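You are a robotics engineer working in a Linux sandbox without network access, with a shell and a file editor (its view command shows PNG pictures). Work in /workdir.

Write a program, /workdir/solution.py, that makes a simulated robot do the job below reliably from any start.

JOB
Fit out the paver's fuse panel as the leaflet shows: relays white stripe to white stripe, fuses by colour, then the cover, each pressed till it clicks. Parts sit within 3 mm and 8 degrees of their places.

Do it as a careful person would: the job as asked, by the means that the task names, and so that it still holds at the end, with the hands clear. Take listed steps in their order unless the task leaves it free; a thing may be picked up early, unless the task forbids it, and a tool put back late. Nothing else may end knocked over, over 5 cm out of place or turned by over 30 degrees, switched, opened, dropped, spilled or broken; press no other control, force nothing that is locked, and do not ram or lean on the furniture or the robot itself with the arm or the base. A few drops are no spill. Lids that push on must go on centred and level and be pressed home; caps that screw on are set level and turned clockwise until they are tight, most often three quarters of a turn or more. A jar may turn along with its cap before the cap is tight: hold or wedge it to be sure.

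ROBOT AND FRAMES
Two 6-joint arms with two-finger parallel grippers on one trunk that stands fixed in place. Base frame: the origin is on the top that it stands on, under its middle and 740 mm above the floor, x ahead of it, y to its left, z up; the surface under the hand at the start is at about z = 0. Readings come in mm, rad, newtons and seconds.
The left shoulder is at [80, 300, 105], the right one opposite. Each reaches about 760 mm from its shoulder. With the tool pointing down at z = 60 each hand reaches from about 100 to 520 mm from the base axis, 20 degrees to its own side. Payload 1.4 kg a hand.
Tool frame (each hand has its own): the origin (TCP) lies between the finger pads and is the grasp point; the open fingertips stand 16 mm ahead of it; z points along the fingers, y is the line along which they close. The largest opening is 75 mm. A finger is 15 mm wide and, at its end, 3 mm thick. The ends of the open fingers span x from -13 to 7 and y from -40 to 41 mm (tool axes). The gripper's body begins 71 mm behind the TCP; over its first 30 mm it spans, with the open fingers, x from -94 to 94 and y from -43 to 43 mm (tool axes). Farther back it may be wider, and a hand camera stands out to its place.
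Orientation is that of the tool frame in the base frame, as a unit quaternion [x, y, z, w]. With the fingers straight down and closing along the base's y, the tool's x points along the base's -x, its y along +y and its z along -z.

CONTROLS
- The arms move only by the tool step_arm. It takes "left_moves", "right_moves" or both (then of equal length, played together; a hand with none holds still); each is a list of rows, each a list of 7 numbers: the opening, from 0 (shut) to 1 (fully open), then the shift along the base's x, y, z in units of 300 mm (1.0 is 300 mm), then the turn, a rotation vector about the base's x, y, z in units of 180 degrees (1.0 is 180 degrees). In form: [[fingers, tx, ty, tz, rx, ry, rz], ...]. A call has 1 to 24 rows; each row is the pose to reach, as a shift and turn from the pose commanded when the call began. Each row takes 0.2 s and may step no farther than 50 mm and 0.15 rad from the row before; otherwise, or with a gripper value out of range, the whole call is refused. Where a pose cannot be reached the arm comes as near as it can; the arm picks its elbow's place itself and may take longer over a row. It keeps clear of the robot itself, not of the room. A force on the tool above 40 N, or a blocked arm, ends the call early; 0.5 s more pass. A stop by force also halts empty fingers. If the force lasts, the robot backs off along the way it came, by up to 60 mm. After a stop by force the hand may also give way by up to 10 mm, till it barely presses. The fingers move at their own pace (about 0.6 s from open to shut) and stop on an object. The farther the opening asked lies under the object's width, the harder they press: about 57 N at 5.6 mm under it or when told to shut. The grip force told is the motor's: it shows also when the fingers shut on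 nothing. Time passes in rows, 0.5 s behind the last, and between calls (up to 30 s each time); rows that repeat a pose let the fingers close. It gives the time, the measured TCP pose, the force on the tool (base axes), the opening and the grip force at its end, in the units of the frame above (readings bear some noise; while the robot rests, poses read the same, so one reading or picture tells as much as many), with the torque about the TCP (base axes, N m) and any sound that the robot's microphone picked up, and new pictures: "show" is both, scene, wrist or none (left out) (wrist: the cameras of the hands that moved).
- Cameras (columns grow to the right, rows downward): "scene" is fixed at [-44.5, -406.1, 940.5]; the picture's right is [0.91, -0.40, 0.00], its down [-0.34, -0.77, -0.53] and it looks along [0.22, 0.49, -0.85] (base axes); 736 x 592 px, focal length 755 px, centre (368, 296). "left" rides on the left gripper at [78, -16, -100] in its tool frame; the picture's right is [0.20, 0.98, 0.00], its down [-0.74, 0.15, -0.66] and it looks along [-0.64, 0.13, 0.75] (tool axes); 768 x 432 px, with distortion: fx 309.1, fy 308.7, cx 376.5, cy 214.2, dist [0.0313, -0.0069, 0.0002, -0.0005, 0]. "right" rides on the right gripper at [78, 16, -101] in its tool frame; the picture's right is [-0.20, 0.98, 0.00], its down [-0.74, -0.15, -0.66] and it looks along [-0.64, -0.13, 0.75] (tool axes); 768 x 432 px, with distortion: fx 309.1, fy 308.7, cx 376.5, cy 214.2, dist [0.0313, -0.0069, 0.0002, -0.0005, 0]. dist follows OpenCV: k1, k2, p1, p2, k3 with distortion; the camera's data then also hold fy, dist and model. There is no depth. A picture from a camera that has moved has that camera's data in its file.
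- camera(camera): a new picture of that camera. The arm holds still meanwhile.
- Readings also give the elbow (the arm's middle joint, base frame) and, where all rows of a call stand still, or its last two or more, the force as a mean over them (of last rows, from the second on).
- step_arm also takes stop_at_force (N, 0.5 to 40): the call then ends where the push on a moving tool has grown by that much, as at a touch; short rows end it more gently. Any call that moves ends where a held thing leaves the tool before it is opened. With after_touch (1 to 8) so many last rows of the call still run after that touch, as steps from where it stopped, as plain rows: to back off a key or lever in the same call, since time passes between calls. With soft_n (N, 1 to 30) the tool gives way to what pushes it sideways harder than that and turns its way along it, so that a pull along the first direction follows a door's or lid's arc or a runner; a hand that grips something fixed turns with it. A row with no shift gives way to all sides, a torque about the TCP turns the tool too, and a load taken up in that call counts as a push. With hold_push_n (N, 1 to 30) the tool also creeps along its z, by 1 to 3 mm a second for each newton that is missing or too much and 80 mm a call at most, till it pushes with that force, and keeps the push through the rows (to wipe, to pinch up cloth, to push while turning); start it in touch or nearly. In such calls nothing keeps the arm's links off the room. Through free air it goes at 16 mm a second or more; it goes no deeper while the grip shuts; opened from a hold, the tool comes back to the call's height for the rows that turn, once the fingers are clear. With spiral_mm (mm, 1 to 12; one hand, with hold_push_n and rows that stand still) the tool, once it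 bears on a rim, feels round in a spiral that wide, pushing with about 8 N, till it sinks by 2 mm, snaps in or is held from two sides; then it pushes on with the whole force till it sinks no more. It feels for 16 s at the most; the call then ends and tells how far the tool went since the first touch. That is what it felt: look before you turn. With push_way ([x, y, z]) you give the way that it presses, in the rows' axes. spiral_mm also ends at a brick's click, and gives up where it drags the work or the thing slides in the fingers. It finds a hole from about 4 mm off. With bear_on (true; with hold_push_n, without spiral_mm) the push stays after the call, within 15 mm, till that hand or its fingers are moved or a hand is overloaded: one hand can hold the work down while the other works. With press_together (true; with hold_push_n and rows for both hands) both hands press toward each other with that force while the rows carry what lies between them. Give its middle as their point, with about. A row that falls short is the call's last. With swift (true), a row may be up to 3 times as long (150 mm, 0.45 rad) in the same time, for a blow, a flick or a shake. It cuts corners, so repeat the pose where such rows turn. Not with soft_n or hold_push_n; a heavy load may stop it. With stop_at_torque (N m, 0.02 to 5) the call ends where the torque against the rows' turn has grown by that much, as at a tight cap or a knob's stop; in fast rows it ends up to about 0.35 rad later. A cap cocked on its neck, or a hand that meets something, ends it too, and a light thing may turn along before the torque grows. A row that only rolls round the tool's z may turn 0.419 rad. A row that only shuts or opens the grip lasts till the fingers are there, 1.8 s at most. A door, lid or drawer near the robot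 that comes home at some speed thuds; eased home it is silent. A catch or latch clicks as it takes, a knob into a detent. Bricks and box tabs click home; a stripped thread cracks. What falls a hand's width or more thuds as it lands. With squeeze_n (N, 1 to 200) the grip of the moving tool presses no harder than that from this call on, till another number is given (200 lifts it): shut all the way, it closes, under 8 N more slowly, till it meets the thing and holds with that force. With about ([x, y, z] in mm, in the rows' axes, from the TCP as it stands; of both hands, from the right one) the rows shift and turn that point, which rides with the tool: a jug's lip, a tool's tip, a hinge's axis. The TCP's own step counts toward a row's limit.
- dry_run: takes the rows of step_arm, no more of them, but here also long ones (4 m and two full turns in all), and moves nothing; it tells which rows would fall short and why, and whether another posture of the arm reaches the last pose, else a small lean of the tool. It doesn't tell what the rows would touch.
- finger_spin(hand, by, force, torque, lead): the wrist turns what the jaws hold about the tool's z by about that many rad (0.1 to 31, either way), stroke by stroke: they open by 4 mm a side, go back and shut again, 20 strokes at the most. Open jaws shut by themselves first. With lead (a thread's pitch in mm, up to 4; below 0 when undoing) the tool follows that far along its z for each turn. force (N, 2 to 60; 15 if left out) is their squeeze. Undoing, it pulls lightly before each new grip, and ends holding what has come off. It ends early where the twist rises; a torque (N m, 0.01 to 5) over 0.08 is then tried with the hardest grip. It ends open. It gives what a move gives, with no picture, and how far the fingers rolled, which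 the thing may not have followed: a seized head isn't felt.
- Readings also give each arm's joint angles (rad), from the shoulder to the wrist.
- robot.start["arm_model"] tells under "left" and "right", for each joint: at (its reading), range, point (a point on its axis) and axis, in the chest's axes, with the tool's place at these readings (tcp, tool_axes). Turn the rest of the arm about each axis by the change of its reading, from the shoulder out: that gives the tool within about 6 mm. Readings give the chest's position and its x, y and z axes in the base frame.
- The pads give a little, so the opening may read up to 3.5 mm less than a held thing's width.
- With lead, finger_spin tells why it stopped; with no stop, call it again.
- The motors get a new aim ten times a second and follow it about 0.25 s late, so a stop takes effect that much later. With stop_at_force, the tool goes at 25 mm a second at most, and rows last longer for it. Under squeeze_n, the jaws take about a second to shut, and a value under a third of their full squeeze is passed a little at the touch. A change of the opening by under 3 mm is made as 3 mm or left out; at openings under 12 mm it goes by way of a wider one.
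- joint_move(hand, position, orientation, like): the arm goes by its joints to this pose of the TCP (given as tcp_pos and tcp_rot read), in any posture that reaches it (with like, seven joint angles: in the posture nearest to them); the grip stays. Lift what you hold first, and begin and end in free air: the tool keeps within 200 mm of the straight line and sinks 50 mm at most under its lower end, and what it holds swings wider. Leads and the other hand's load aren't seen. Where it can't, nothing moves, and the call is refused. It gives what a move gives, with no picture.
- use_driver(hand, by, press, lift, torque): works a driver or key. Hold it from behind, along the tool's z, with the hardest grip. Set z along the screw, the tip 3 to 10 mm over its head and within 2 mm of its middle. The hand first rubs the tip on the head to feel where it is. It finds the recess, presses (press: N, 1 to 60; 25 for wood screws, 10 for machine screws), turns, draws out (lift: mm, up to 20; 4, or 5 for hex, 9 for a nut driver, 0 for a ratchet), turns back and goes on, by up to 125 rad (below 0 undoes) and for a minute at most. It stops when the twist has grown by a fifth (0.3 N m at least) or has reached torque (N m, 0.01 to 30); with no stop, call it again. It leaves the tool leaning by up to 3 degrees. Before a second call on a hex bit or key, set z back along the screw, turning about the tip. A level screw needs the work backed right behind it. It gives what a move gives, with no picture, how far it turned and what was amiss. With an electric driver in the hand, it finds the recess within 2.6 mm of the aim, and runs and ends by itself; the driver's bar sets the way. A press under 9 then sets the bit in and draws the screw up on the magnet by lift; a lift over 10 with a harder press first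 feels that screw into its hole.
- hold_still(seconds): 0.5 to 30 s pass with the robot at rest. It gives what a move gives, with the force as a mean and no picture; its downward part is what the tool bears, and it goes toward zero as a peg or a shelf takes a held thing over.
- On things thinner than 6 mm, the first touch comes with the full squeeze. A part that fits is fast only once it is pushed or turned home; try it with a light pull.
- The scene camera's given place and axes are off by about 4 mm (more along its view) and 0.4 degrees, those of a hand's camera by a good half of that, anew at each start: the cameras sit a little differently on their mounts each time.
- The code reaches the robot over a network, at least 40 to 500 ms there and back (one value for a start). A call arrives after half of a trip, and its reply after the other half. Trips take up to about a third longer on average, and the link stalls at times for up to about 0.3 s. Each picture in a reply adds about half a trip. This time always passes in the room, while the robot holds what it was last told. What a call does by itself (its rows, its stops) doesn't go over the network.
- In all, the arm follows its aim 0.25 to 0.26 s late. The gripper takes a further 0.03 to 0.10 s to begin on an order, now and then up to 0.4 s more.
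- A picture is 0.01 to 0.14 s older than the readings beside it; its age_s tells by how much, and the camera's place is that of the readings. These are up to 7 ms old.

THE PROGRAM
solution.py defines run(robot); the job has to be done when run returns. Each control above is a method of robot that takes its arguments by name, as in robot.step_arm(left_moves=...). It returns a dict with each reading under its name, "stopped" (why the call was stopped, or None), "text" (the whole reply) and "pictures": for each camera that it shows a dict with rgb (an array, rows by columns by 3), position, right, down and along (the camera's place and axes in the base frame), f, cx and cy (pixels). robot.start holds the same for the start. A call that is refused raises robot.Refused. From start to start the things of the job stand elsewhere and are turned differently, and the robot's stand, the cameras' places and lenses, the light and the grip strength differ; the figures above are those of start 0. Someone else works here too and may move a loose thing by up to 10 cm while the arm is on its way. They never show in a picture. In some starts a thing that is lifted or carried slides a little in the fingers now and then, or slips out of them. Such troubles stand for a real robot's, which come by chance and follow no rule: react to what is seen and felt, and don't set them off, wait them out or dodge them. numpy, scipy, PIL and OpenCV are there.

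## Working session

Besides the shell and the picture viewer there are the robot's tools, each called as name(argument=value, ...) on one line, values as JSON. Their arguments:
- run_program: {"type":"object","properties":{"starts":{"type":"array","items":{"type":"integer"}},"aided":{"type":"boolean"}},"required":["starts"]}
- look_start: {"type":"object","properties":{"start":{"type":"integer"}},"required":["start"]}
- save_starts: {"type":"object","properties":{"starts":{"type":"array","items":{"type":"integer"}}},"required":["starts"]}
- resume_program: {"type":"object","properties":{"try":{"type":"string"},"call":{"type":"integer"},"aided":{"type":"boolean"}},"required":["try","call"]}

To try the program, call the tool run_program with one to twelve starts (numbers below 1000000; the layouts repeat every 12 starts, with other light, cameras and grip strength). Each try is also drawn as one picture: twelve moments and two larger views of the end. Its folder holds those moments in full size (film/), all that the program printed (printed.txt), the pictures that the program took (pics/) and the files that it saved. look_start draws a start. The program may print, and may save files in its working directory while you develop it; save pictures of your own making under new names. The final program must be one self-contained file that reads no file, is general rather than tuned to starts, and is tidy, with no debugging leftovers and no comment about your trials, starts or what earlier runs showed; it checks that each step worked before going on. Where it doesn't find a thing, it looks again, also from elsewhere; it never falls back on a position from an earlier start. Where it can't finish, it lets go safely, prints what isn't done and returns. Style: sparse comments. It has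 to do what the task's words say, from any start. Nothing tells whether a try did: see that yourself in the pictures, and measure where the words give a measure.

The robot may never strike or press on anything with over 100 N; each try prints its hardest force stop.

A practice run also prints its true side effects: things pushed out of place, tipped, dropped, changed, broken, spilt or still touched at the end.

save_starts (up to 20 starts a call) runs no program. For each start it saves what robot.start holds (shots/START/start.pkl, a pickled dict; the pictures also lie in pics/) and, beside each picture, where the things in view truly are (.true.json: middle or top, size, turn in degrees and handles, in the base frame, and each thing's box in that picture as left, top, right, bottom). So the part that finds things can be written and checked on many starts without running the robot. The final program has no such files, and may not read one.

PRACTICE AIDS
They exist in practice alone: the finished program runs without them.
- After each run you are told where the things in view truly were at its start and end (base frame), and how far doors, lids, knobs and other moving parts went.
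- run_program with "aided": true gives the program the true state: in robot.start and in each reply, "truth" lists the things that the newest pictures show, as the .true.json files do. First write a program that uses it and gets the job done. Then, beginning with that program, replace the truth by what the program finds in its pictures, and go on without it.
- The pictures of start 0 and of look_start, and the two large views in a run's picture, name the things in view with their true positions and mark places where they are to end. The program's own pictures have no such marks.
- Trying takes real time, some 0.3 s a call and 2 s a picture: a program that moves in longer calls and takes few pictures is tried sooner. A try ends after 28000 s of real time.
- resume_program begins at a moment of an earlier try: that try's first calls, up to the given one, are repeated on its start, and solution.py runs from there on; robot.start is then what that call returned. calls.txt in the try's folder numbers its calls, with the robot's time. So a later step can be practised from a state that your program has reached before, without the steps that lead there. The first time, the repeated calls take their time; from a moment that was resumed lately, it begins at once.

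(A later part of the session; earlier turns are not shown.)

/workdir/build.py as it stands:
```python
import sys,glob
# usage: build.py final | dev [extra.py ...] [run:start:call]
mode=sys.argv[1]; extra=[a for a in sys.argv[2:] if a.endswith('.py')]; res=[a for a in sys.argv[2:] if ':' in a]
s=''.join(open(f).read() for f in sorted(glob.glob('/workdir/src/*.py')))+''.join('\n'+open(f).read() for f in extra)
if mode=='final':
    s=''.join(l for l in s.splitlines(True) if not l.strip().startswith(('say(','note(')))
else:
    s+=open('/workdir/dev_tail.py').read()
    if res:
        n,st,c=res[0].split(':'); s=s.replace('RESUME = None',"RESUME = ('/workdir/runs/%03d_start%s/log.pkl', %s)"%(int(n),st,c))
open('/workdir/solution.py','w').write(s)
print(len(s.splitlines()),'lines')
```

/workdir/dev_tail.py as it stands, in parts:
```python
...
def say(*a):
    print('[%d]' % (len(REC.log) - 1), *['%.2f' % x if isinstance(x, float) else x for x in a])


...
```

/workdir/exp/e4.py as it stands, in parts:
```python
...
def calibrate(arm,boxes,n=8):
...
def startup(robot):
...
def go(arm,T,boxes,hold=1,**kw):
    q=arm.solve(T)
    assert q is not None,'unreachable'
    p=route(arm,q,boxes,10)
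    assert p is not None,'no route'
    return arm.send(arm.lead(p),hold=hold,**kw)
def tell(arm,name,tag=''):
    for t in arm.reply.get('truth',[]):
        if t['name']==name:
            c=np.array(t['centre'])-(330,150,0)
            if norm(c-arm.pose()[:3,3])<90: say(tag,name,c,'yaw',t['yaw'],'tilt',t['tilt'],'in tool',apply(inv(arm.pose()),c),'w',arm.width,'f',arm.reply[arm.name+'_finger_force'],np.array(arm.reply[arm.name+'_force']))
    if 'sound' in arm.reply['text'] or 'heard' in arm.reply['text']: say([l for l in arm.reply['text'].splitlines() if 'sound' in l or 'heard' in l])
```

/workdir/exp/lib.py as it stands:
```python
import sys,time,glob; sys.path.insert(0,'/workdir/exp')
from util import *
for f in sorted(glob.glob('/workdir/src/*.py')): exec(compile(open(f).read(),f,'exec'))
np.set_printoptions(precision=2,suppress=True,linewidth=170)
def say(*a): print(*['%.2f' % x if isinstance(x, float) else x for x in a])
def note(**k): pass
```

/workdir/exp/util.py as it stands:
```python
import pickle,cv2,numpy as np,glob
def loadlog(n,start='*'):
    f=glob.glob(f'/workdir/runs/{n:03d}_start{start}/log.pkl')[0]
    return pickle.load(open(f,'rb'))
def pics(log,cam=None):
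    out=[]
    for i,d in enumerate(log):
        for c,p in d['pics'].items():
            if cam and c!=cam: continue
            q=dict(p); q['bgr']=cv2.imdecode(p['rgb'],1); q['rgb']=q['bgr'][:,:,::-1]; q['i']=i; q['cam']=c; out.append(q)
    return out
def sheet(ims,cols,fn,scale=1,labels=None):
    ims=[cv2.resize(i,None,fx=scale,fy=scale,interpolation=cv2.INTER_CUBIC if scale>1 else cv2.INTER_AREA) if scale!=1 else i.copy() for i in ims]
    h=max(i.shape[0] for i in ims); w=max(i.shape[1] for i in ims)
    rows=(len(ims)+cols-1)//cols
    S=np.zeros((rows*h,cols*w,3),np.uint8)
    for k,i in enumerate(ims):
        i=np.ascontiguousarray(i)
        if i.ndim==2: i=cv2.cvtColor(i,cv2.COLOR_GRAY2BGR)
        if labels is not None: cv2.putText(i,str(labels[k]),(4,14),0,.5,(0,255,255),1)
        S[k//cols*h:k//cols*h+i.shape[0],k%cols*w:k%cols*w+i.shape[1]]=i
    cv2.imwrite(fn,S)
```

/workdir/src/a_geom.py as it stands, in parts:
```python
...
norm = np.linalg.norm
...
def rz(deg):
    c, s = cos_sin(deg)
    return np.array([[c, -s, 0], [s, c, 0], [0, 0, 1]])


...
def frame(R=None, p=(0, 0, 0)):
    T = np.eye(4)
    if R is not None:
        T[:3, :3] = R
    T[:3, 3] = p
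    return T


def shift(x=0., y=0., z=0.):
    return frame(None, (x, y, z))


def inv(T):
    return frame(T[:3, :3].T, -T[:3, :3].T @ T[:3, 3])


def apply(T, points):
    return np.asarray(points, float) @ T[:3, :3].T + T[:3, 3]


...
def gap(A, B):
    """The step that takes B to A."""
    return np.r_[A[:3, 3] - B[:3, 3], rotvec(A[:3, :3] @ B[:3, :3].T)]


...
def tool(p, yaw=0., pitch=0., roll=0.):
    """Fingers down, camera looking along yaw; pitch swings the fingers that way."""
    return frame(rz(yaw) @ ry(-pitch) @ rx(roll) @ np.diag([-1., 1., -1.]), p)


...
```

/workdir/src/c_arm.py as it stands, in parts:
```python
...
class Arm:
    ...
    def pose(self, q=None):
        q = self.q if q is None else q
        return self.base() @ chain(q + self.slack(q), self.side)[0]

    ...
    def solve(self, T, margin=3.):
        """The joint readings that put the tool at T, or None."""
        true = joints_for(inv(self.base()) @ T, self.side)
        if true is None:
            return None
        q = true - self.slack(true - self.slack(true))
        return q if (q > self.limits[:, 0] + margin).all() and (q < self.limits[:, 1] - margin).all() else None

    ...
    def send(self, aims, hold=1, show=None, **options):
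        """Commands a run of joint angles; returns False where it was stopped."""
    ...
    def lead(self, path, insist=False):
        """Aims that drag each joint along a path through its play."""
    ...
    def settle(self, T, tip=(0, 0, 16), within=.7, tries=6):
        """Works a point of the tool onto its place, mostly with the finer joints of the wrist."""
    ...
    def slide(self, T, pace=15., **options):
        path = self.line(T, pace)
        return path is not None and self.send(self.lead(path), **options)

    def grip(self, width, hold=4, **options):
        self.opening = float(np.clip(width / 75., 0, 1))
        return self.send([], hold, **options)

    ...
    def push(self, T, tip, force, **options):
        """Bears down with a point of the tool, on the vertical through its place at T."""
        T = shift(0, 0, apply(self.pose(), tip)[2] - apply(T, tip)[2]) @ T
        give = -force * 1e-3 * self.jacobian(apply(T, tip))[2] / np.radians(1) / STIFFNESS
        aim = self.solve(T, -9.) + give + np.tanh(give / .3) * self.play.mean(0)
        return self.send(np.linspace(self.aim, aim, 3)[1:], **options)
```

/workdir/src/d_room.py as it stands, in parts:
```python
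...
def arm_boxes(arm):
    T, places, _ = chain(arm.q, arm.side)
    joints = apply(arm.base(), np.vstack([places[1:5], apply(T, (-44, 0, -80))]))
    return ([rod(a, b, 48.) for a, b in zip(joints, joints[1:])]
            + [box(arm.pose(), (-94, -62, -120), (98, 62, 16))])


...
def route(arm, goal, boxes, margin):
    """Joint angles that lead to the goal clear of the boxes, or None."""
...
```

View /workdir/v/a.png

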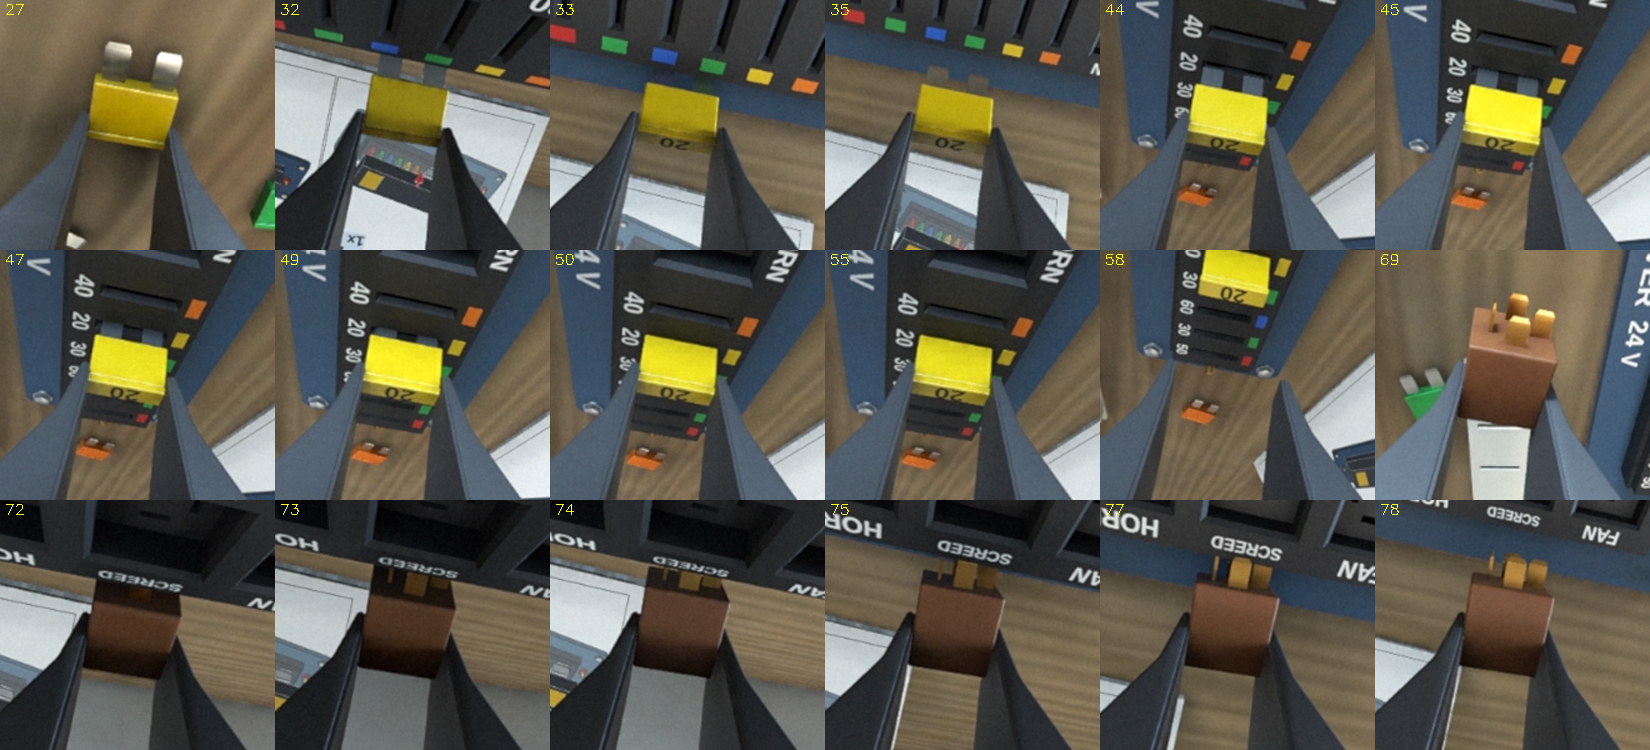

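```bash
cd /workdir
cat > exp/e7run.py <<'EOF'
def hear(arm):
    if arm.reply.get('heard'): say('HEARD',arm.reply['heard'])
def truth(arm,name,near):
    arm.send([],1,'both')
    T=[t for t in arm.reply['truth'] if t['name']==name]
    t=min(T,key=lambda t:norm(np.array(t['centre'])-(330,150,0)-near)); say(t)
    return np.array(t['centre'])-(330,150,0),t['yaw']
def run(robot):
    arms,stand,boxes=startup(robot)
    L,R=arms
    R.send(R.lead(route(R,R.park,boxes+arm_boxes(L),20)))
    boxes=boxes+arm_boxes(R)
    calibrate(L,boxes,10)
    arm=L
    name='grey relay'; c=np.array([232-330,326-150,0.]); yaw=-12
    T=tool(c+(0,0,26),yaw)@shift(6,0,0)
    arm.opening=48/75
    go(arm,shift(0,0,60)@T,boxes)
    arm.slide(shift(0,0,24)@T); say(arm.settle(shift(0,0,22)@T,tries=2))
    arm.slide(T,5,show='wrist')
    arm.grip(0,6,squeeze_n=200,show='wrist'); tell(arm,name,'shut')
    arm.slide(shift(0,0,70)@T,show='wrist'); tell(arm,name,'up')
    spot=np.array([-30,170+25,0.]); spot=np.array([-120.,195,0]); yaw=-75
    T=tool(spot+(0,0,26),yaw)@shift(6,0,0)
    go(arm,shift(0,0,60)@T,boxes); arm.slide(T,8); arm.grip(44,4); 
    arm.slide(shift(0,0,40)@T); c,yaw=truth(arm,name,spot)
    yaw=-75
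    G=tool(c*(1,1,0)+(0,0,16),yaw,45)@shift(0,0,-10)
    G=frame(None,-8*rz(yaw)[:,0])@G
    go(arm,shift(0,0,50)@G,boxes[:1]); arm.slide(G,8); say(arm.settle(G,tries=2))
    arm.grip(0,6,show='both'); tell(arm,name,'shut')
    arm.slide(shift(0,0,70)@G,show='wrist'); tell(arm,name,'up')
    for yw in (-75,-90,-105,-120):
        S=tool(spot+(0,0,30),yw,-45)@shift(0,0,-10)
        if arm.solve(S) is not None and arm.solve(shift(0,0,50)@S) is not None: break
    say(yw)
    go(arm,shift(0,0,50)@S,boxes[:1]); arm.slide(shift(0,0,5)@S,8); say(arm.settle(shift(0,0,3)@S,tries=3)); tell(arm,name,'above')
    arm.slide(shift(0,0,-2)@S,2,show='both'); tell(arm,name,'down')
    arm.grip(48,4,show='wrist'); tell(arm,name,'open')
    arm.slide(shift(0,0,50)@S,8,show='wrist')
    go(arm,tool(spot+(0,0,75),-45,0),boxes[:1]); truth(arm,name,spot)
EOF
python build.py dev exp/e4.py exp/e7run.py 7:0:16
```

```text
847 lines
```

resume_program(try="007_start0", call=16, aided=true)

```text
start 0: the program ran to its end; ended at 80 s after 12 calls; force stops 0; side effects: none; picture: runs/009_start0/film.png
truly, at the start (base frame, mm): orange fuse middle [333.0, -101.0, 4.0], turned 75.0 degrees; yellow fuse middle [88.0, 98.0, 4.0], turned 103.0 degrees; green fuse middle [171.0, 84.0, 4.0], turned 107.0 degrees; blue fuse middle [198.0, -138.0, 22.0], turned 61.0 degrees; green fuse middle [81.0, 10.0, 4.0], turned -13.0 degrees; red fuse middle [124.0, -186.0, 4.0], turned 117.0 degrees; grey relay middle [232.0, 326.0, 14.0], turned -12.0 degrees; brown relay middle [219.0, 159.0, 14.0], turned 79.0 degrees; grey relay middle [135.0, 174.0, 14.0], turned 84.0 degrees; fuse panel cover middle [240.0, 436.0, 18.0], turned 8.0 degrees; terminals box middle [665.0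, -330.0, 30.0], turned -95.0 degrees; fuse panel leaflet middle [534.0, -21.0, 133.0], turned -96.0 degrees; contact cleaner can middle [665.0, 650.0, 99.0], turned -70.0 degrees
truly, at the end (base frame, mm): orange fuse middle [333.0, -101.0, 4.0], turned 75.0 degrees; yellow fuse middle [88.0, 98.0, 4.0], turned 103.0 degrees; green fuse middle [171.0, 84.0, 4.0], turned 107.0 degrees; blue fuse middle [198.0, -138.0, 22.0], turned 61.0 degrees; green fuse middle [81.0, 10.0, 4.0], turned -13.0 degrees; red fuse middle [124.0, -186.0, 4.0], turned 117.0 degrees; grey relay middle [208.0, 342.0, 14.0], turned -76.0 degrees; brown relay middle [219.0, 159.0, 14.0], turned 79.0 degrees; grey relay middle [135.0, 174.0, 14.0], turned 84.0 degrees; fuse panel cover middle [240.0, 436.0, 18.0], turned 8.0 degrees
[5] cands 80
[6] sight left 20 [-0.32  1.73  3.48] [-1.32 -0.47 -2.38]
[7] sight left 19 [ 1.57 -3.83 -0.13] [2.04 1.   0.08]
[9] sight left 18 [-3.61 -3.17 -1.28] [-0.05 -0.4  -0.05]
[10] sight left 19 [0.58 0.91 0.78] [-0.04  0.11  0.09]
[11] sight left 18 [-0.5 -1.6  0. ] [-0.05 -0.18 -0.21]
[12] sight left 17 [ 1.   -0.42 -0.93] [-0.15 -0.13 -0.06]
[13] sight left 13 [-0.22  0.59  0.11] [-0.04 -0.15  0.04]
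[14] sight left 19 [ 0.05  0.52 -0.36] [0.09 0.01 0.01]
[15] sight left 17 [ 0.43  0.34 -0.61] [-0.03 -0.06  0.  ]
[16] sight left 17 [ 0.61 -0.31 -0.32] [-0.16 -0.2   0.03]
[16] faults [-0.01  0.24  0.26  0.35 -2.33 -3.25  0.    0.04  0.02  0.36  0.63 -0.    5.6  -3.55 -3.44  0.   -0.02  0.02  2.97  1.95 -4.65  0.   -0.01 -0.  ] 
 sd [0.5  0.14 0.35 0.21 0.06 0.24 0.   0.01 0.04 0.06 0.09 0.   0.44 0.41 0.94 0.   0.   0.01 0.19 0.52 0.53 0.   0.   0.  ]
[20] 0.75
[22] shut grey relay [-98. 176.  14.] yaw 108.00 tilt 90 in tool [-7.36  0.06 10.59] w 27.00 f 57.00 [-2.2 -1.9  5.7]
[23] up grey relay [-94. 174.  84.] yaw 162.00 tilt 91 in tool [-9.2   0.68 11.06] w 27.00 f 57.40 [ 0.1  0.8 -4.8]
[28] {'name': 'grey relay', 'centre': [208.0, 342.0, 14.0], 'size': [28.0, 28.0, 38.0], 'yaw': -76.0, 'tilt': 90, 'foot_top_z': [0.0, 28.0]}
Traceback (most recent call last):
  File "solution.py", line 842, in run
    _run(REC)
    ~~~~^^^^^
  File "solution.py", line 766, in run
    go(arm,shift(0,0,50)@G,boxes[:1]); arm.slide(G,8); say(arm.settle(G,tries=2))
    ~~^^^^^^^^^^^^^^^^^^^^^^^^^^^^^^^
  File "solution.py", line 726, in go
    assert q is not None,'unreachable'
           ^^^^^^^^^^^^^
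AssertionError: unreachable
calls 29 pics 18 cpu 2
```

```bash
cd /workdir && python - <<'EOF'
s=open('exp/e7run.py').read()
a=s.index("    spot=np.array([-30,170+25")
s=s[:a]+'''    spot=np.array([-40.,215,0])
    def ok(T): return arm.solve(T) is not None and arm.solve(shift(0,0,50)@T) is not None
    say([y for y in range(-180,180,15) if ok(tool(spot+(0,0,16),y,45)@shift(0,0,-10))],[y for y in range(-180,180,15) if ok(tool(spot+(0,0,30),y,-45)@shift(0,0,-10))])
    yaw=0
    T=tool(spot+(0,0,26),yaw)@shift(6,0,0)
    go(arm,shift(0,0,60)@T,boxes); arm.slide(T,8); arm.grip(44,4); 
    arm.slide(shift(0,0,40)@T); c,_=truth(arm,name,spot)
    G=tool(c*(1,1,0)+(0,0,16),yaw,45)@shift(0,0,-10)
    G=frame(None,-8*rz(yaw)[:,0])@G
    go(arm,shift(0,0,50)@G,boxes[:1]); arm.slide(G,8); say(arm.settle(G,tries=2))
    arm.grip(0,6,show='both'); tell(arm,name,'shut')
    arm.slide(shift(0,0,70)@G,show='wrist'); tell(arm,name,'up')
    spot=np.array([-90.,200,0])
    say([y for y in range(-180,180,15) if ok(tool(spot+(0,0,30),y,-45)@shift(0,0,-10))])
    for yw in (-90,-75,-105,-120,90,105,120):
        S=tool(spot+(0,0,30),yw,-45)@shift(0,0,-10)
        if ok(S): break
    say(yw)
    go(arm,shift(0,0,50)@S,boxes[:1]); arm.slide(shift(0,0,5)@S,8); say(arm.settle(shift(0,0,3)@S,tries=3)); arm.send([],1,'wrist'); tell(arm,name,'above')
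    arm.slide(shift(0,0,-2)@S,2,show='both'); tell(arm,name,'down')
    arm.grip(48,4,show='wrist'); tell(arm,name,'open')
    arm.slide(shift(0,0,50)@S,8,show='wrist')
    go(arm,tool(spot+(0,0,75),-20,0),boxes[:1]); truth(arm,name,spot)
'''
open('exp/e7run.py','w').write(s)
EOF
python build.py dev exp/e4.py exp/e7run.py 9:0:23
```

```text
851 lines
```

resume_program(try="009_start0", call=23, aided=true)

```text
start 0: the program ran to its end; ended at 112 s after 20 calls; force stops 0; side effects: none; picture: runs/010_start0/film.png
truly, at the start (base frame, mm): orange fuse middle [333.0, -101.0, 4.0], turned 75.0 degrees; yellow fuse middle [88.0, 98.0, 4.0], turned 103.0 degrees; green fuse middle [171.0, 84.0, 4.0], turned 107.0 degrees; blue fuse middle [198.0, -138.0, 22.0], turned 61.0 degrees; green fuse middle [81.0, 10.0, 4.0], turned -13.0 degrees; red fuse middle [124.0, -186.0, 4.0], turned 117.0 degrees; grey relay middle [232.0, 326.0, 14.0], turned -12.0 degrees; brown relay middle [219.0, 159.0, 14.0], turned 79.0 degrees; grey relay middle [135.0, 174.0, 14.0], turned 84.0 degrees; fuse panel cover middle [240.0, 436.0, 18.0], turned 8.0 degrees; terminals box middle [665.0, -330.0, 30.0], turned -95.0 degrees; fuse panel leaflet middle [534.0, -21.0, 133.0], turned -96.0 degrees; contact cleaner can middle [665.0, 650.0, 99.0], turned -70.0 degrees
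truly, at the end (base frame, mm): orange fuse middle [333.0, -101.0, 4.0], turned 75.0 degrees; yellow fuse middle [88.0, 98.0, 4.0], turned 103.0 degrees; green fuse middle [171.0, 84.0, 4.0], turned 107.0 degrees; blue fuse middle [198.0, -138.0, 22.0], turned 61.0 degrees; green fuse middle [81.0, 10.0, 4.0], turned -13.0 degrees; grey relay middle [238.0, 355.0, 19.0], turned -92.0 degrees; brown relay middle [219.0, 159.0, 14.0], turned 79.0 degrees; grey relay middle [135.0, 174.0, 14.0], turned 84.0 degrees; fuse panel cover middle [240.0, 436.0, 18.0], turned 8.0 degrees
[5] cands 80
[6] sight left 20 [-0.32  1.73  3.48] [-1.32 -0.47 -2.38]
[7] sight left 19 [ 1.57 -3.83 -0.13] [2.04 1.   0.08]
[9] sight left 18 [-3.61 -3.17 -1.28] [-0.05 -0.4  -0.05]
[10] sight left 19 [0.58 0.91 0.78] [-0.04  0.11  0.09]
[11] sight left 18 [-0.5 -1.6  0. ] [-0.05 -0.18 -0.21]
[12] sight left 17 [ 1.   -0.42 -0.93] [-0.15 -0.13 -0.06]
[13] sight left 13 [-0.22  0.59  0.11] [-0.04 -0.15  0.04]
[14] sight left 19 [ 0.05  0.52 -0.36] [0.09 0.01 0.01]
[15] sight left 17 [ 0.43  0.34 -0.61] [-0.03 -0.06  0.  ]
[16] sight left 17 [ 0.61 -0.31 -0.32] [-0.16 -0.2   0.03]
[16] faults [-0.01  0.24  0.26  0.35 -2.33 -3.25  0.    0.04  0.02  0.36  0.63 -0.    5.6  -3.55 -3.44  0.   -0.02  0.02  2.97  1.95 -4.65  0.   -0.01 -0.  ] 
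 sd [0.5  0.14 0.35 0.21 0.06 0.24 0.   0.01 0.04 0.06 0.09 0.   0.44 0.41 0.94 0.   0.   0.01 0.19 0.52 0.53 0.   0.   0.  ]
[20] 0.75
[22] shut grey relay [-98. 176.  14.] yaw 108.00 tilt 90 in tool [-7.36  0.06 10.59] w 27.00 f 57.00 [-2.2 -1.9  5.7]
[23] up grey relay [-94. 174.  84.] yaw 162.00 tilt 91 in tool [-9.2   0.68 11.06] w 27.00 f 57.40 [ 0.1  0.8 -4.8]
[23] [-60, -45, -30, -15, 0, 15, 30, 45, 60, 75, 90] [-120, -105, -90, -75, -60, 105, 120, 135, 150]
[28] {'name': 'grey relay', 'centre': [291.0, 364.0, 14.0], 'size': [28.0, 28.0, 38.0], 'yaw': 0.0, 'tilt': 90, 'foot_top_z': [0.0, 28.0]}
[32] 1.35
[33] shut grey relay [-39. 214.  14.] yaw 120.00 tilt 90 in tool [-2.91  0.12 17.1 ] w 27.00 f 57.00 [5.  1.3 2.2]
[34] up grey relay [-40. 215.  83.] yaw 7.00 tilt 90 in tool [-3.02  1.25 16.71] w 27.00 f 56.70 [ 0.   3.1 -4.6]
[34] [-135, -120, -105, -90, -75, -60, 90, 105, 120, 135, 150, 165]
[34] -90
[37] 0.30
[38] above grey relay [-91. 204.  26.] yaw -90.00 tilt 0 in tool [-1.8  -0.84 17.35] w 27.00 f 57.00 [0.5 1.5 2.7]
[39] down grey relay [-91. 205.  24.] yaw -90.00 tilt 0 in tool [-0.98 -0.32 17.31] w 27.00 f 57.00 [0.1 1.  5.3]
[40] open grey relay [-92. 205.  19.] yaw -92.00 tilt 0 in tool [-7.93  5.34 23.31] w 47.70 f 0.00 [-4.3 -2.6 10.7]
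[43] {'name': 'grey relay', 'centre': [238.0, 355.0, 19.0], 'size': [28.0, 28.0, 38.0], 'yaw': -92.0, 'tilt': 0, 'foot_top_z': [0.0, 39.0]}
calls 44 pics 28 cpu 3
```

```bash
cd /workdir && python - <<'EOF'
exec(open('/workdir/exp/lib.py').read())
L=loadlog(10,0); P=[p for p in pics(L,'left') if p['i']>18]
sheet([p['bgr'][30:270,240:520] for p in P],5,'v/a.png',1.15,[p['i'] for p in P])
EOF
```

```text
(no output)
```

View /workdir/v/a.png

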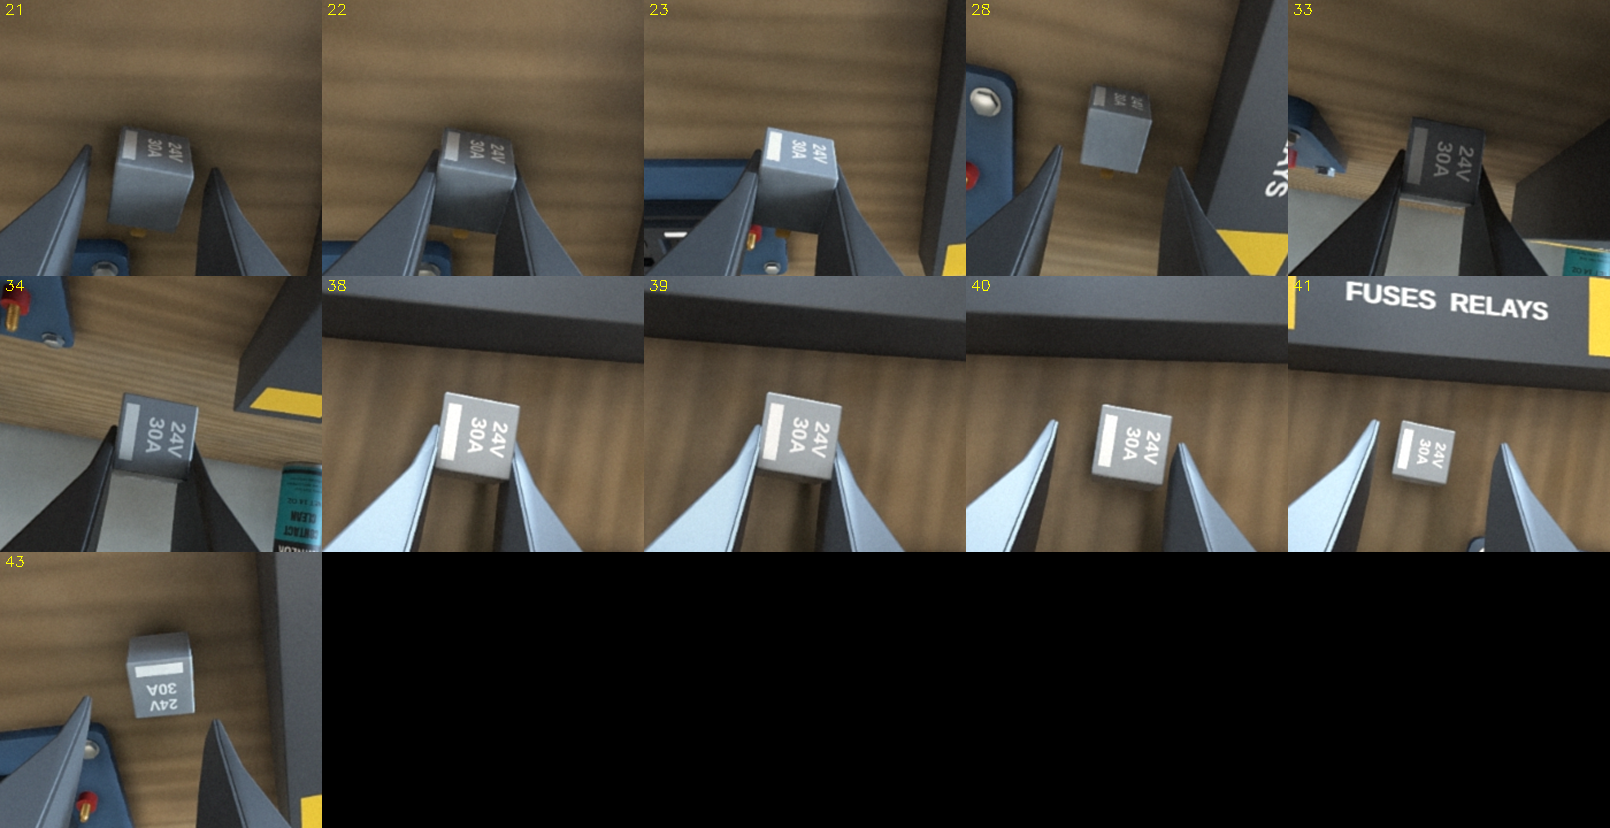

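```bash
cd /workdir && cat >> exp/e7run.py <<'EOF'
    c=np.array([-92.,205,0]); tip=np.array([-2,0,36.])
    T=tool(c,-2,0)@shift(*-tip)
    arm.slide(shift(0,0,30)@T); arm.settle(shift(0,0,25)@T,tries=2); arm.slide(T,5); arm.settle(T,tries=2)
    arm.grip(0,6,show='wrist'); tell(arm,name,'shut'); tip=apply(inv(arm.pose()),c)*(1,0,1); say(tip)
    arm.slide(shift(0,0,70)@T,show='wrist')
    at=lambda z: tool((0,99,z),0,0)@shift(*-tip)
    go(arm,at(70),boxes[:1]); arm.slide(at(42),10); say(arm.settle(at(39),tip)); arm.send([],1,'wrist'); tell(arm,name,'hover')
    for z in (34,30,26,22,18,14):
        arm.slide(at(z),3,show='wrist'); tell(arm,name,z); say(gap(arm.pose()@shift(*tip),at(z)@shift(*tip)))
    for F in (4,8,12,16,20,24,28,32):
        arm.push(at(z),tip,F,hold=2,show='wrist'); tell(arm,name,F); say(gap(arm.pose()@shift(*tip),at(z)@shift(*tip)))
        if arm.reply.get('heard'): break
    arm.push(at(z),tip,1,hold=1)
    arm.grip(38,4,squeeze_n=200)
    arm.slide(at(75),show='wrist'); tell(arm,name,'left')
    name='fuse panel cover'; c=np.array([-90.,286,0]); tip=np.array([-2,0,32.]); arm.opening=1.
    T=tool(c,8,0)@shift(*-tip)
    go(arm,shift(0,0,50)@T,boxes[:1],show='wrist'); arm.slide(shift(0,0,25)@T); arm.settle(shift(0,0,23)@T,tries=2); arm.slide(T,5); arm.settle(T,tries=2)
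    arm.grip(0,6,show='wrist'); tell(arm,name,'shut')
    arm.slide(shift(0,0,90)@T,show='both'); tell(arm,name,'up')
    at=lambda z: tool((0,0,z),-90,0)@shift(*-tip)
    go(arm,at(90),boxes[:1],show='both'); arm.slide(at(65),10); say(arm.settle(at(62),tip)); arm.send([],1,'wrist'); tell(arm,name,'hover')
    arm.slide(at(45),5); say(arm.settle(at(42),tip)); arm.send([],1,'wrist'); tell(arm,name,'hover')
    for z in (36,32,28,24):
        arm.slide(at(z),3,show='wrist'); tell(arm,name,z); say(gap(arm.pose()@shift(*tip),at(z)@shift(*tip)))
    for F in (4,8,12,16,20,24,28,32):
        arm.push(at(z),tip,F,hold=2,show='wrist'); tell(arm,name,F); say(gap(arm.pose()@shift(*tip),at(z)@shift(*tip)))
        if arm.reply.get('heard'): break
    arm.push(at(z),tip,1,hold=1)
    arm.grip(75,4,squeeze_n=200)
    arm.slide(at(95),show='both'); tell(arm,name,'left')
EOF
python build.py dev exp/e4.py exp/e7run.py 10:0:43
```

```text
882 lines
```

resume_program(try="010_start0", call=43, aided=true)

```text
start 0: the program ran to its end; ended at 200 s after 59 calls; force stops 0; side effects: none; picture: runs/011_start0/film.png
truly, at the start (base frame, mm): orange fuse middle [333.0, -101.0, 4.0], turned 75.0 degrees; yellow fuse middle [88.0, 98.0, 4.0], turned 103.0 degrees; green fuse middle [171.0, 84.0, 4.0], turned 107.0 degrees; blue fuse middle [198.0, -138.0, 22.0], turned 61.0 degrees; green fuse middle [81.0, 10.0, 4.0], turned -13.0 degrees; red fuse middle [124.0, -186.0, 4.0], turned 117.0 degrees; grey relay middle [232.0, 326.0, 14.0], turned -12.0 degrees; brown relay middle [219.0, 159.0, 14.0], turned 79.0 degrees; grey relay middle [135.0, 174.0, 14.0], turned 84.0 degrees; fuse panel cover middle [240.0, 436.0, 18.0], turned 8.0 degrees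; terminals box middle [665.0, -330.0, 30.0], turned -95.0 degrees; fuse panel leaflet middle [534.0, -21.0, 133.0], turned -96.0 degrees; contact cleaner can middle [665.0, 650.0, 99.0], turned -70.0 degrees
truly, at the end (base frame, mm): orange fuse middle [333.0, -101.0, 4.0], turned 75.0 degrees; yellow fuse middle [88.0, 98.0, 4.0], turned 103.0 degrees; green fuse middle [171.0, 84.0, 4.0], turned 107.0 degrees; blue fuse middle [198.0, -138.0, 22.0], turned 61.0 degrees; green fuse middle [81.0, 10.0, 4.0], turned -13.0 degrees; brown relay middle [219.0, 159.0, 14.0], turned 79.0 degrees; grey relay middle [135.0, 174.0, 14.0], turned 84.0 degrees; fuse panel cover middle [330.0, 159.0, 50.0], turned -90.0 degrees; fuse panel leaflet middle [534.0, -21.0, 133.0], turned -96.0 degrees
ool [-1.26 -0.53 12.5 ] w 58.50 f 57.00 [-0.1  0.6  3.5]
[76] up fuse panel cover [-88. 287. 104.] yaw 8.00 tilt 5 in tool [-3.39  0.49 14.64] w 58.50 f 56.90 [-0.2 -0.1 -5.3]
[83] 0.62
[84] hover fuse panel cover [ 1.  3. 80.] yaw -90.00 tilt 6 in tool [ 0.94  0.65 15.11] w 58.50 f 56.70 [-6.2  5.  -3.8]
[86] 0.44
[87] hover fuse panel cover [ 0.  4. 58.] yaw -90.00 tilt 6 in tool [ 1.9  -0.03 15.1 ] w 58.50 f 57.40 [0.7 0.7 3.1]
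[88] 36 fuse panel cover [-1.  5. 57.] yaw -90.00 tilt 5 in tool [ 1.81 -1.12 14.83] w 58.50 f 57.40 [ 1.3 -1.1  6.1]
[88] [ 0.21  1.23  3.83  0.   -0.01 -0.  ]
[89] 32 fuse panel cover [-1.  6. 55.] yaw -90.00 tilt 4 in tool [ 2.12 -0.94 14.8 ] w 58.50 f 57.00 [ 1.5 -1.1  6.2]
[89] [ 0.04  2.02  5.78  0.01 -0.01 -0.  ]
[90] 28 fuse panel cover [-1.  8. 53.] yaw -90.00 tilt 3 in tool [ 3.1  -1.01 14.35] w 58.50 f 57.00 [ 0.2 -2.7  7.9]
[90] [ 0.15  3.1   7.31  0.01 -0.01 -0.  ]
[91] 24 fuse panel cover [-1.  9. 51.] yaw -90.00 tilt 2 in tool [ 2.89 -0.78 14.1 ] w 58.50 f 57.00 [-0.8 -2.2  8.7]
[91] [-0.05  4.41  9.03  0.02 -0.01 -0.  ]
[92] 4 fuse panel cover [ 0.  9. 50.] yaw -90.00 tilt 2 in tool [ 2.33 -0.2  13.64] w 58.50 f 57.20 [-2.1  1.5  7.5]
[92] [ 0.35  5.01  7.57  0.02 -0.01 -0.  ]
[93] 8 fuse panel cover [ 0.  9. 50.] yaw -90.00 tilt 2 in tool [ 2.46 -0.17 13.44] w 58.50 f 56.70 [-0.5  1.  13. ]
[93] [ 0.29  4.89  7.36  0.02 -0.01 -0.  ]
[94] 12 fuse panel cover [ 0.  9. 50.] yaw -90.00 tilt 2 in tool [ 3.49  0.46 12.99] w 58.50 f 56.80 [ 1.  -0.7 16.5]
[94] [-0.36  3.87  6.89  0.02 -0.01 -0.01]
[95] 16 fuse panel cover [ 0.  9. 50.] yaw -90.00 tilt 2 in tool [ 3.34  0.54 12.65] w 58.50 f 57.20 [ 1.  -1.3 20.1]
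[95] [-0.44  4.02  6.55  0.02 -0.01 -0.  ]
[96] 20 fuse panel cover [ 0.  9. 50.] yaw -90.00 tilt 2 in tool [ 3.73  1.45 12.04] w 58.50 f 56.70 [ 1.9 -0.7 23.8]
[96] [-1.4   3.65  5.93  0.02 -0.   -0.01]
[97] 24 fuse panel cover [ 0.  9. 50.] yaw -90.00 tilt 2 in tool [2.12 2.08 9.31] w 58.50 f 57.00 [ 1.   0.4 27.7]
[97] [-2.2   5.41  3.23  0.02  0.   -0.  ]
[98] 28 fuse panel cover [ 0.  9. 50.] yaw -90.00 tilt 2 in tool [2.32 2.69 7.34] w 58.50 f 56.70 [ 2.8 -1.4 32. ]
[98] [-2.95  5.34  1.26  0.03  0.01 -0.  ]
[99] 32 fuse panel cover [ 0.  9. 50.] yaw -90.00 tilt 2 in tool [3.16 3.01 6.94] w 58.50 f 56.90 [ 2.6 -1.1 37.2]
[99] [-3.29  4.52  0.84  0.03  0.01 -0.01]
[102] left fuse panel cover [ 0.  9. 50.] yaw -90.00 tilt 2 in tool [ 6.22 -1.03 74.78] w 75.10 f 0.10 [ 0.7 -0.8 -3.6]
calls 103 pics 65 cpu 4
```

```bash
cd /workdir && grep -A100 "^\[43\]" runs/011_start0/printed.txt | cut -c1-150; python - <<'EOF'
exec(open('/workdir/exp/lib.py').read())
L=loadlog(11,0); P=[p for p in pics(L,'left') if p['i']>43]
P=[P[i] for i in (2,5,8)]+P[-17:-15]+P[-15::3]+P[-1:]
sheet([p['bgr'] for p in P],3,'v/a.png',.7,[p['i'] for p in P])
EOF
```

```text
[43] {'name': 'grey relay', 'centre': [238.0, 355.0, 19.0], 'size': [28.0, 28.0, 38.0], 'yaw': -92.0, 'tilt': 0, 'foot_top_z': [0.0, 39.0]}
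[48] shut grey relay [-92. 205.  19.] yaw -92.00 tilt 0 in tool [-1.73  0.2  16.58] w 27.00 f 56.70 [-1.3  0.4  5.6]
[48] [-1.72  0.   35.58]
[53] 0.66
[54] hover grey relay [ 1. 99. 56.] yaw -90.00 tilt 0 in tool [-2.87 -0.06 17.33] w 27.00 f 57.00 [-6.1  1.7 -3. ]
[55] 34 grey relay [  1. 100.  50.] yaw -90.00 tilt 0 in tool [-2.32  0.4  17.08] w 27.00 f 57.60 [1.6 0.3 1.7]
[55] [ 0.39  0.69 -2.51  0.    0.   -0.  ]
[56] 30 grey relay [ 1. 99. 49.] yaw -90.00 tilt 0 in tool [-1.82  0.36 16.56] w 27.00 f 57.30 [5.7 0.4 1.1]
[56] [ 0.92 -0.38 -0.02 -0.   -0.   -0.  ]
[57] 26 grey relay [ 0. 99. 44.] yaw -90.00 tilt 0 in tool [-2.14  0.32 16.84] w 27.00 f 57.20 [1.  1.5 2.2]
[57] [-0.4  -0.32 -0.75 -0.   -0.   -0.  ]
[58] 22 grey relay [ 0. 99. 43.] yaw -90.00 tilt 0 in tool [-2.12  0.4  16.73] w 27.00 f 56.60 [ 0.5 -0.6  5.7]
[58] [-0.38 -0.41  2.15 -0.   -0.   -0.  ]
[59] 18 grey relay [ 0. 99. 42.] yaw -90.00 tilt 0 in tool [-2.21  0.26 16.38] w 27.00 f 57.80 [ 0.5 -0.8  7.4]
[59] [-0.45 -0.32  4.8  -0.   -0.   -0.  ]
[60] 14 grey relay [ 0. 99. 41.] yaw -90.00 tilt 0 in tool [-2.24  0.06 15.98] w 27.00 f 57.40 [ 3.3 -1.9  9.5]
[60] [-0.46 -0.08  7.4  -0.   -0.    0.  ]
[61] 4 grey relay [ 0. 99. 41.] yaw -90.00 tilt 0 in tool [-2.43  1.09 16.03] w 27.00 f 56.90 [-0.7  0.8  7.8]
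[61] [-0.65 -1.13  7.45 -0.   -0.   -0.  ]
[62] 8 grey relay [ 0. 99. 41.] yaw -90.00 tilt 0 in tool [-2.21  0.95 15.33] w 27.00 f 57.40 [-0.6  0.3 12.3]
[62] [-0.44 -0.97  6.75 -0.   -0.   -0.  ]
[63] 12 grey relay [ 0. 99. 39.] yaw -90.00 tilt 0 in tool [-1.77 -0.17 16.1 ] w 27.00 f 56.80 [-2.6  0.5 14.9]
[63] [-0.03  0.15  5.52 -0.   -0.    0.  ]
[64] 16 grey relay [ 0. 99. 39.] yaw -90.00 tilt 0 in tool [-1.65 -0.13 15.01] w 27.00 f 56.70 [ 0.7  0.  20. ]
[64] [ 0.09  0.12  4.43 -0.   -0.    0.  ]
[65] 20 grey relay [ 0. 99. 35.] yaw -90.00 tilt 0 in tool [-1.82 -0.09 15.09] w 27.00 f 56.70 [-0.7 -1.  21.7]
[65] ['heard: snap']
[65] [-0.13  0.07  0.51 -0.    0.    0.  ]
[68] left grey relay [ 0. 99. 35.] yaw -90.00 tilt 0 in tool [-1.29 -0.02 72.77] w 38.10 f 0.10 [ 0.7 -0.1 -3.8]
[75] shut fuse panel cover [-90. 286.  18.] yaw 8.00 tilt 0 in tool [-1.26 -0.53 12.5 ] w 58.50 f 57.00 [-0.1  0.6  3.5]
[76] up fuse panel cover [-88. 287. 104.] yaw 8.00 tilt 5 in tool [-3.39  0.49 14.64] w 58.50 f 56.90 [-0.2 -0.1 -5.3]
[83] 0.62
[84] hover fuse panel cover [ 1.  3. 80.] yaw -90.00 tilt 6 in tool [ 0.94  0.65 15.11] w 58.50 f 56.70 [-6.2  5.  -3.8]
[86] 0.44
[87] hover fuse panel cover [ 0.  4. 58.] yaw -90.00 tilt 6 in tool [ 1.9  -0.03 15.1 ] w 58.50 f 57.40 [0.7 0.7 3.1]
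[88] 36 fuse panel cover [-1.  5. 57.] yaw -90.00 tilt 5 in tool [ 1.81 -1.12 14.83] w 58.50 f 57.40 [ 1.3 -1.1  6.1]
[88] [ 0.21  1.23  3.83  0.   -0.01 -0.  ]
[89] 32 fuse panel cover [-1.  6. 55.] yaw -90.00 tilt 4 in tool [ 2.12 -0.94 14.8 ] w 58.50 f 57.00 [ 1.5 -1.1  6.2]
[89] [ 0.04  2.02  5.78  0.01 -0.01 -0.  ]
[90] 28 fuse panel cover [-1.  8. 53.] yaw -90.00 tilt 3 in tool [ 3.1  -1.01 14.35] w 58.50 f 57.00 [ 0.2 -2.7  7.9]
[90] [ 0.15  3.1   7.31  0.01 -0.01 -0.  ]
[91] 24 fuse panel cover [-1.  9. 51.] yaw -90.00 tilt 2 in tool [ 2.89 -0.78 14.1 ] w 58.50 f 57.00 [-0.8 -2.2  8.7]
[91] [-0.05  4.41  9.03  0.02 -0.01 -0.  ]
[92] 4 fuse panel cover [ 0.  9. 50.] yaw -90.00 tilt 2 in tool [ 2.33 -0.2  13.64] w 58.50 f 57.20 [-2.1  1.5  7.5]
[92] [ 0.35  5.01  7.57  0.02 -0.01 -0.  ]
[93] 8 fuse panel cover [ 0.  9. 50.] yaw -90.00 tilt 2 in tool [ 2.46 -0.17 13.44] w 58.50 f 56.70 [-0.5  1.  13. ]
[93] [ 0.29  4.89  7.36  0.02 -0.01 -0.  ]
[94] 12 fuse panel cover [ 0.  9. 50.] yaw -90.00 tilt 2 in tool [ 3.49  0.46 12.99] w 58.50 f 56.80 [ 1.  -0.7 16.5]
[94] [-0.36  3.87  6.89  0.02 -0.01 -0.01]
[95] 16 fuse panel cover [ 0.  9. 50.] yaw -90.00 tilt 2 in tool [ 3.34  0.54 12.65] w 58.50 f 57.20 [ 1.  -1.3 20.1]
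[95] [-0.44  4.02  6.55  0.02 -0.01 -0.  ]
[96] 20 fuse panel cover [ 0.  9. 50.] yaw -90.00 tilt 2 in tool [ 3.73  1.45 12.04] w 58.50 f 56.70 [ 1.9 -0.7 23.8]
[96] [-1.4   3.65  5.93  0.02 -0.   -0.01]
[97] 24 fuse panel cover [ 0.  9. 50.] yaw -90.00 tilt 2 in tool [2.12 2.08 9.31] w 58.50 f 57.00 [ 1.   0.4 27.7]
[97] [-2.2   5.41  3.23  0.02  0.   -0.  ]
[98] 28 fuse panel cover [ 0.  9. 50.] yaw -90.00 tilt 2 in tool [2.32 2.69 7.34] w 58.50 f 56.70 [ 2.8 -1.4 32. ]
[98] [-2.95  5.34  1.26  0.03  0.01 -0.  ]
[99] 32 fuse panel cover [ 0.  9. 50.] yaw -90.00 tilt 2 in tool [3.16 3.01 6.94] w 58.50 f 56.90 [ 2.6 -1.1 37.2]
[99] [-3.29  4.52  0.84  0.03  0.01 -0.01]
[102] left fuse panel cover [ 0.  9. 50.] yaw -90.00 tilt 2 in tool [ 6.22 -1.03 74.78] w 75.10 f 0.10 [ 0.7 -0.8 -3.6]
calls 103 pics 65 cpu 4
```

View /workdir/v/a.png

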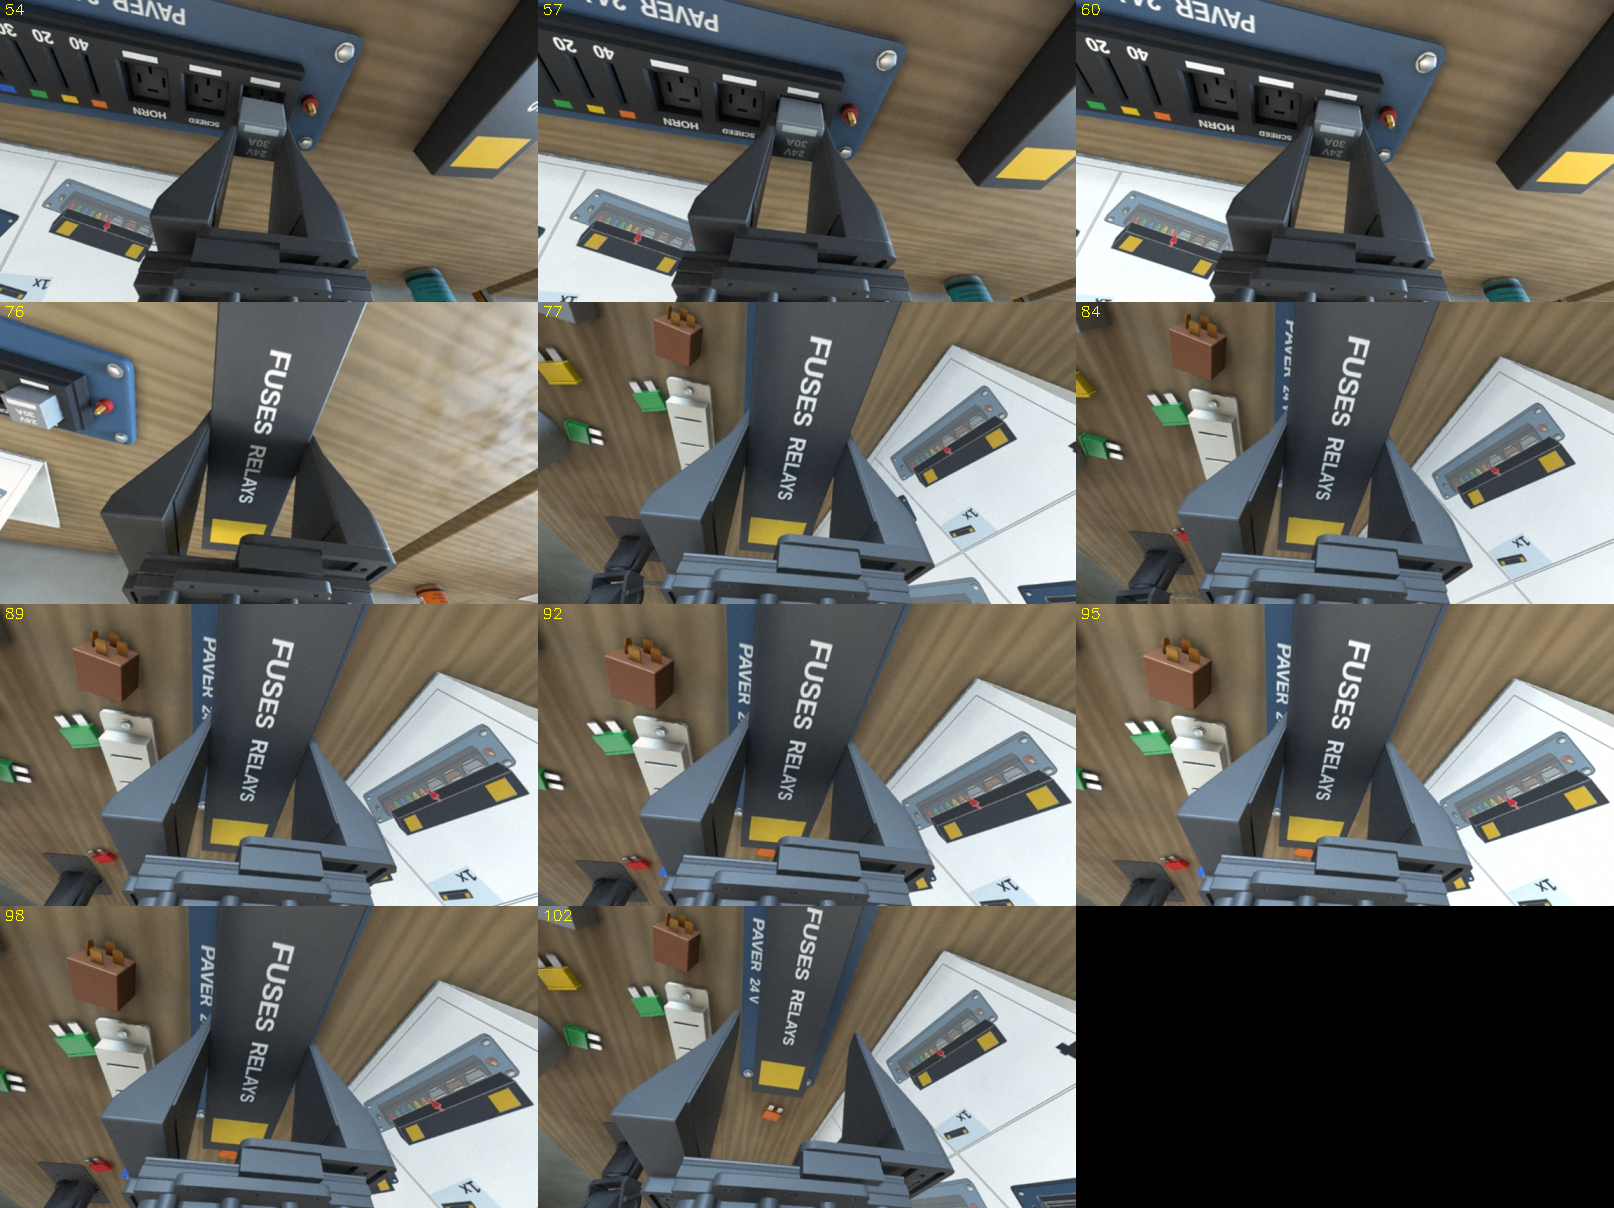

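```bash
cd /workdir
python - <<'EOF'
s=open('exp/e7run.py').read()
s=s.replace("""    at=lambda z: tool((0,0,z),-90,0)@shift(*-tip)
""","""    tip=np.array([.5-1.7,0,15+18.]); at=lambda z: tool((0,0,z),-90,5.5)@shift(*-tip)
""").replace("for z in (36,32,28,24):","for z in (38,35,32,29):")
open('exp/e7run.py','w').write(s)
s=open('dev_tail.py').read()
s=s.replace("    print('[%d]' % (len(REC.log) - 1)","    if len(REC.log) >= len(REC.replay): print('[%d]' % (len(REC.log) - 1)")
open('dev_tail.py','w').write(s)
EOF
python build.py dev exp/e4.py exp/e7run.py 11:0:76
```

```text
882 lines
```

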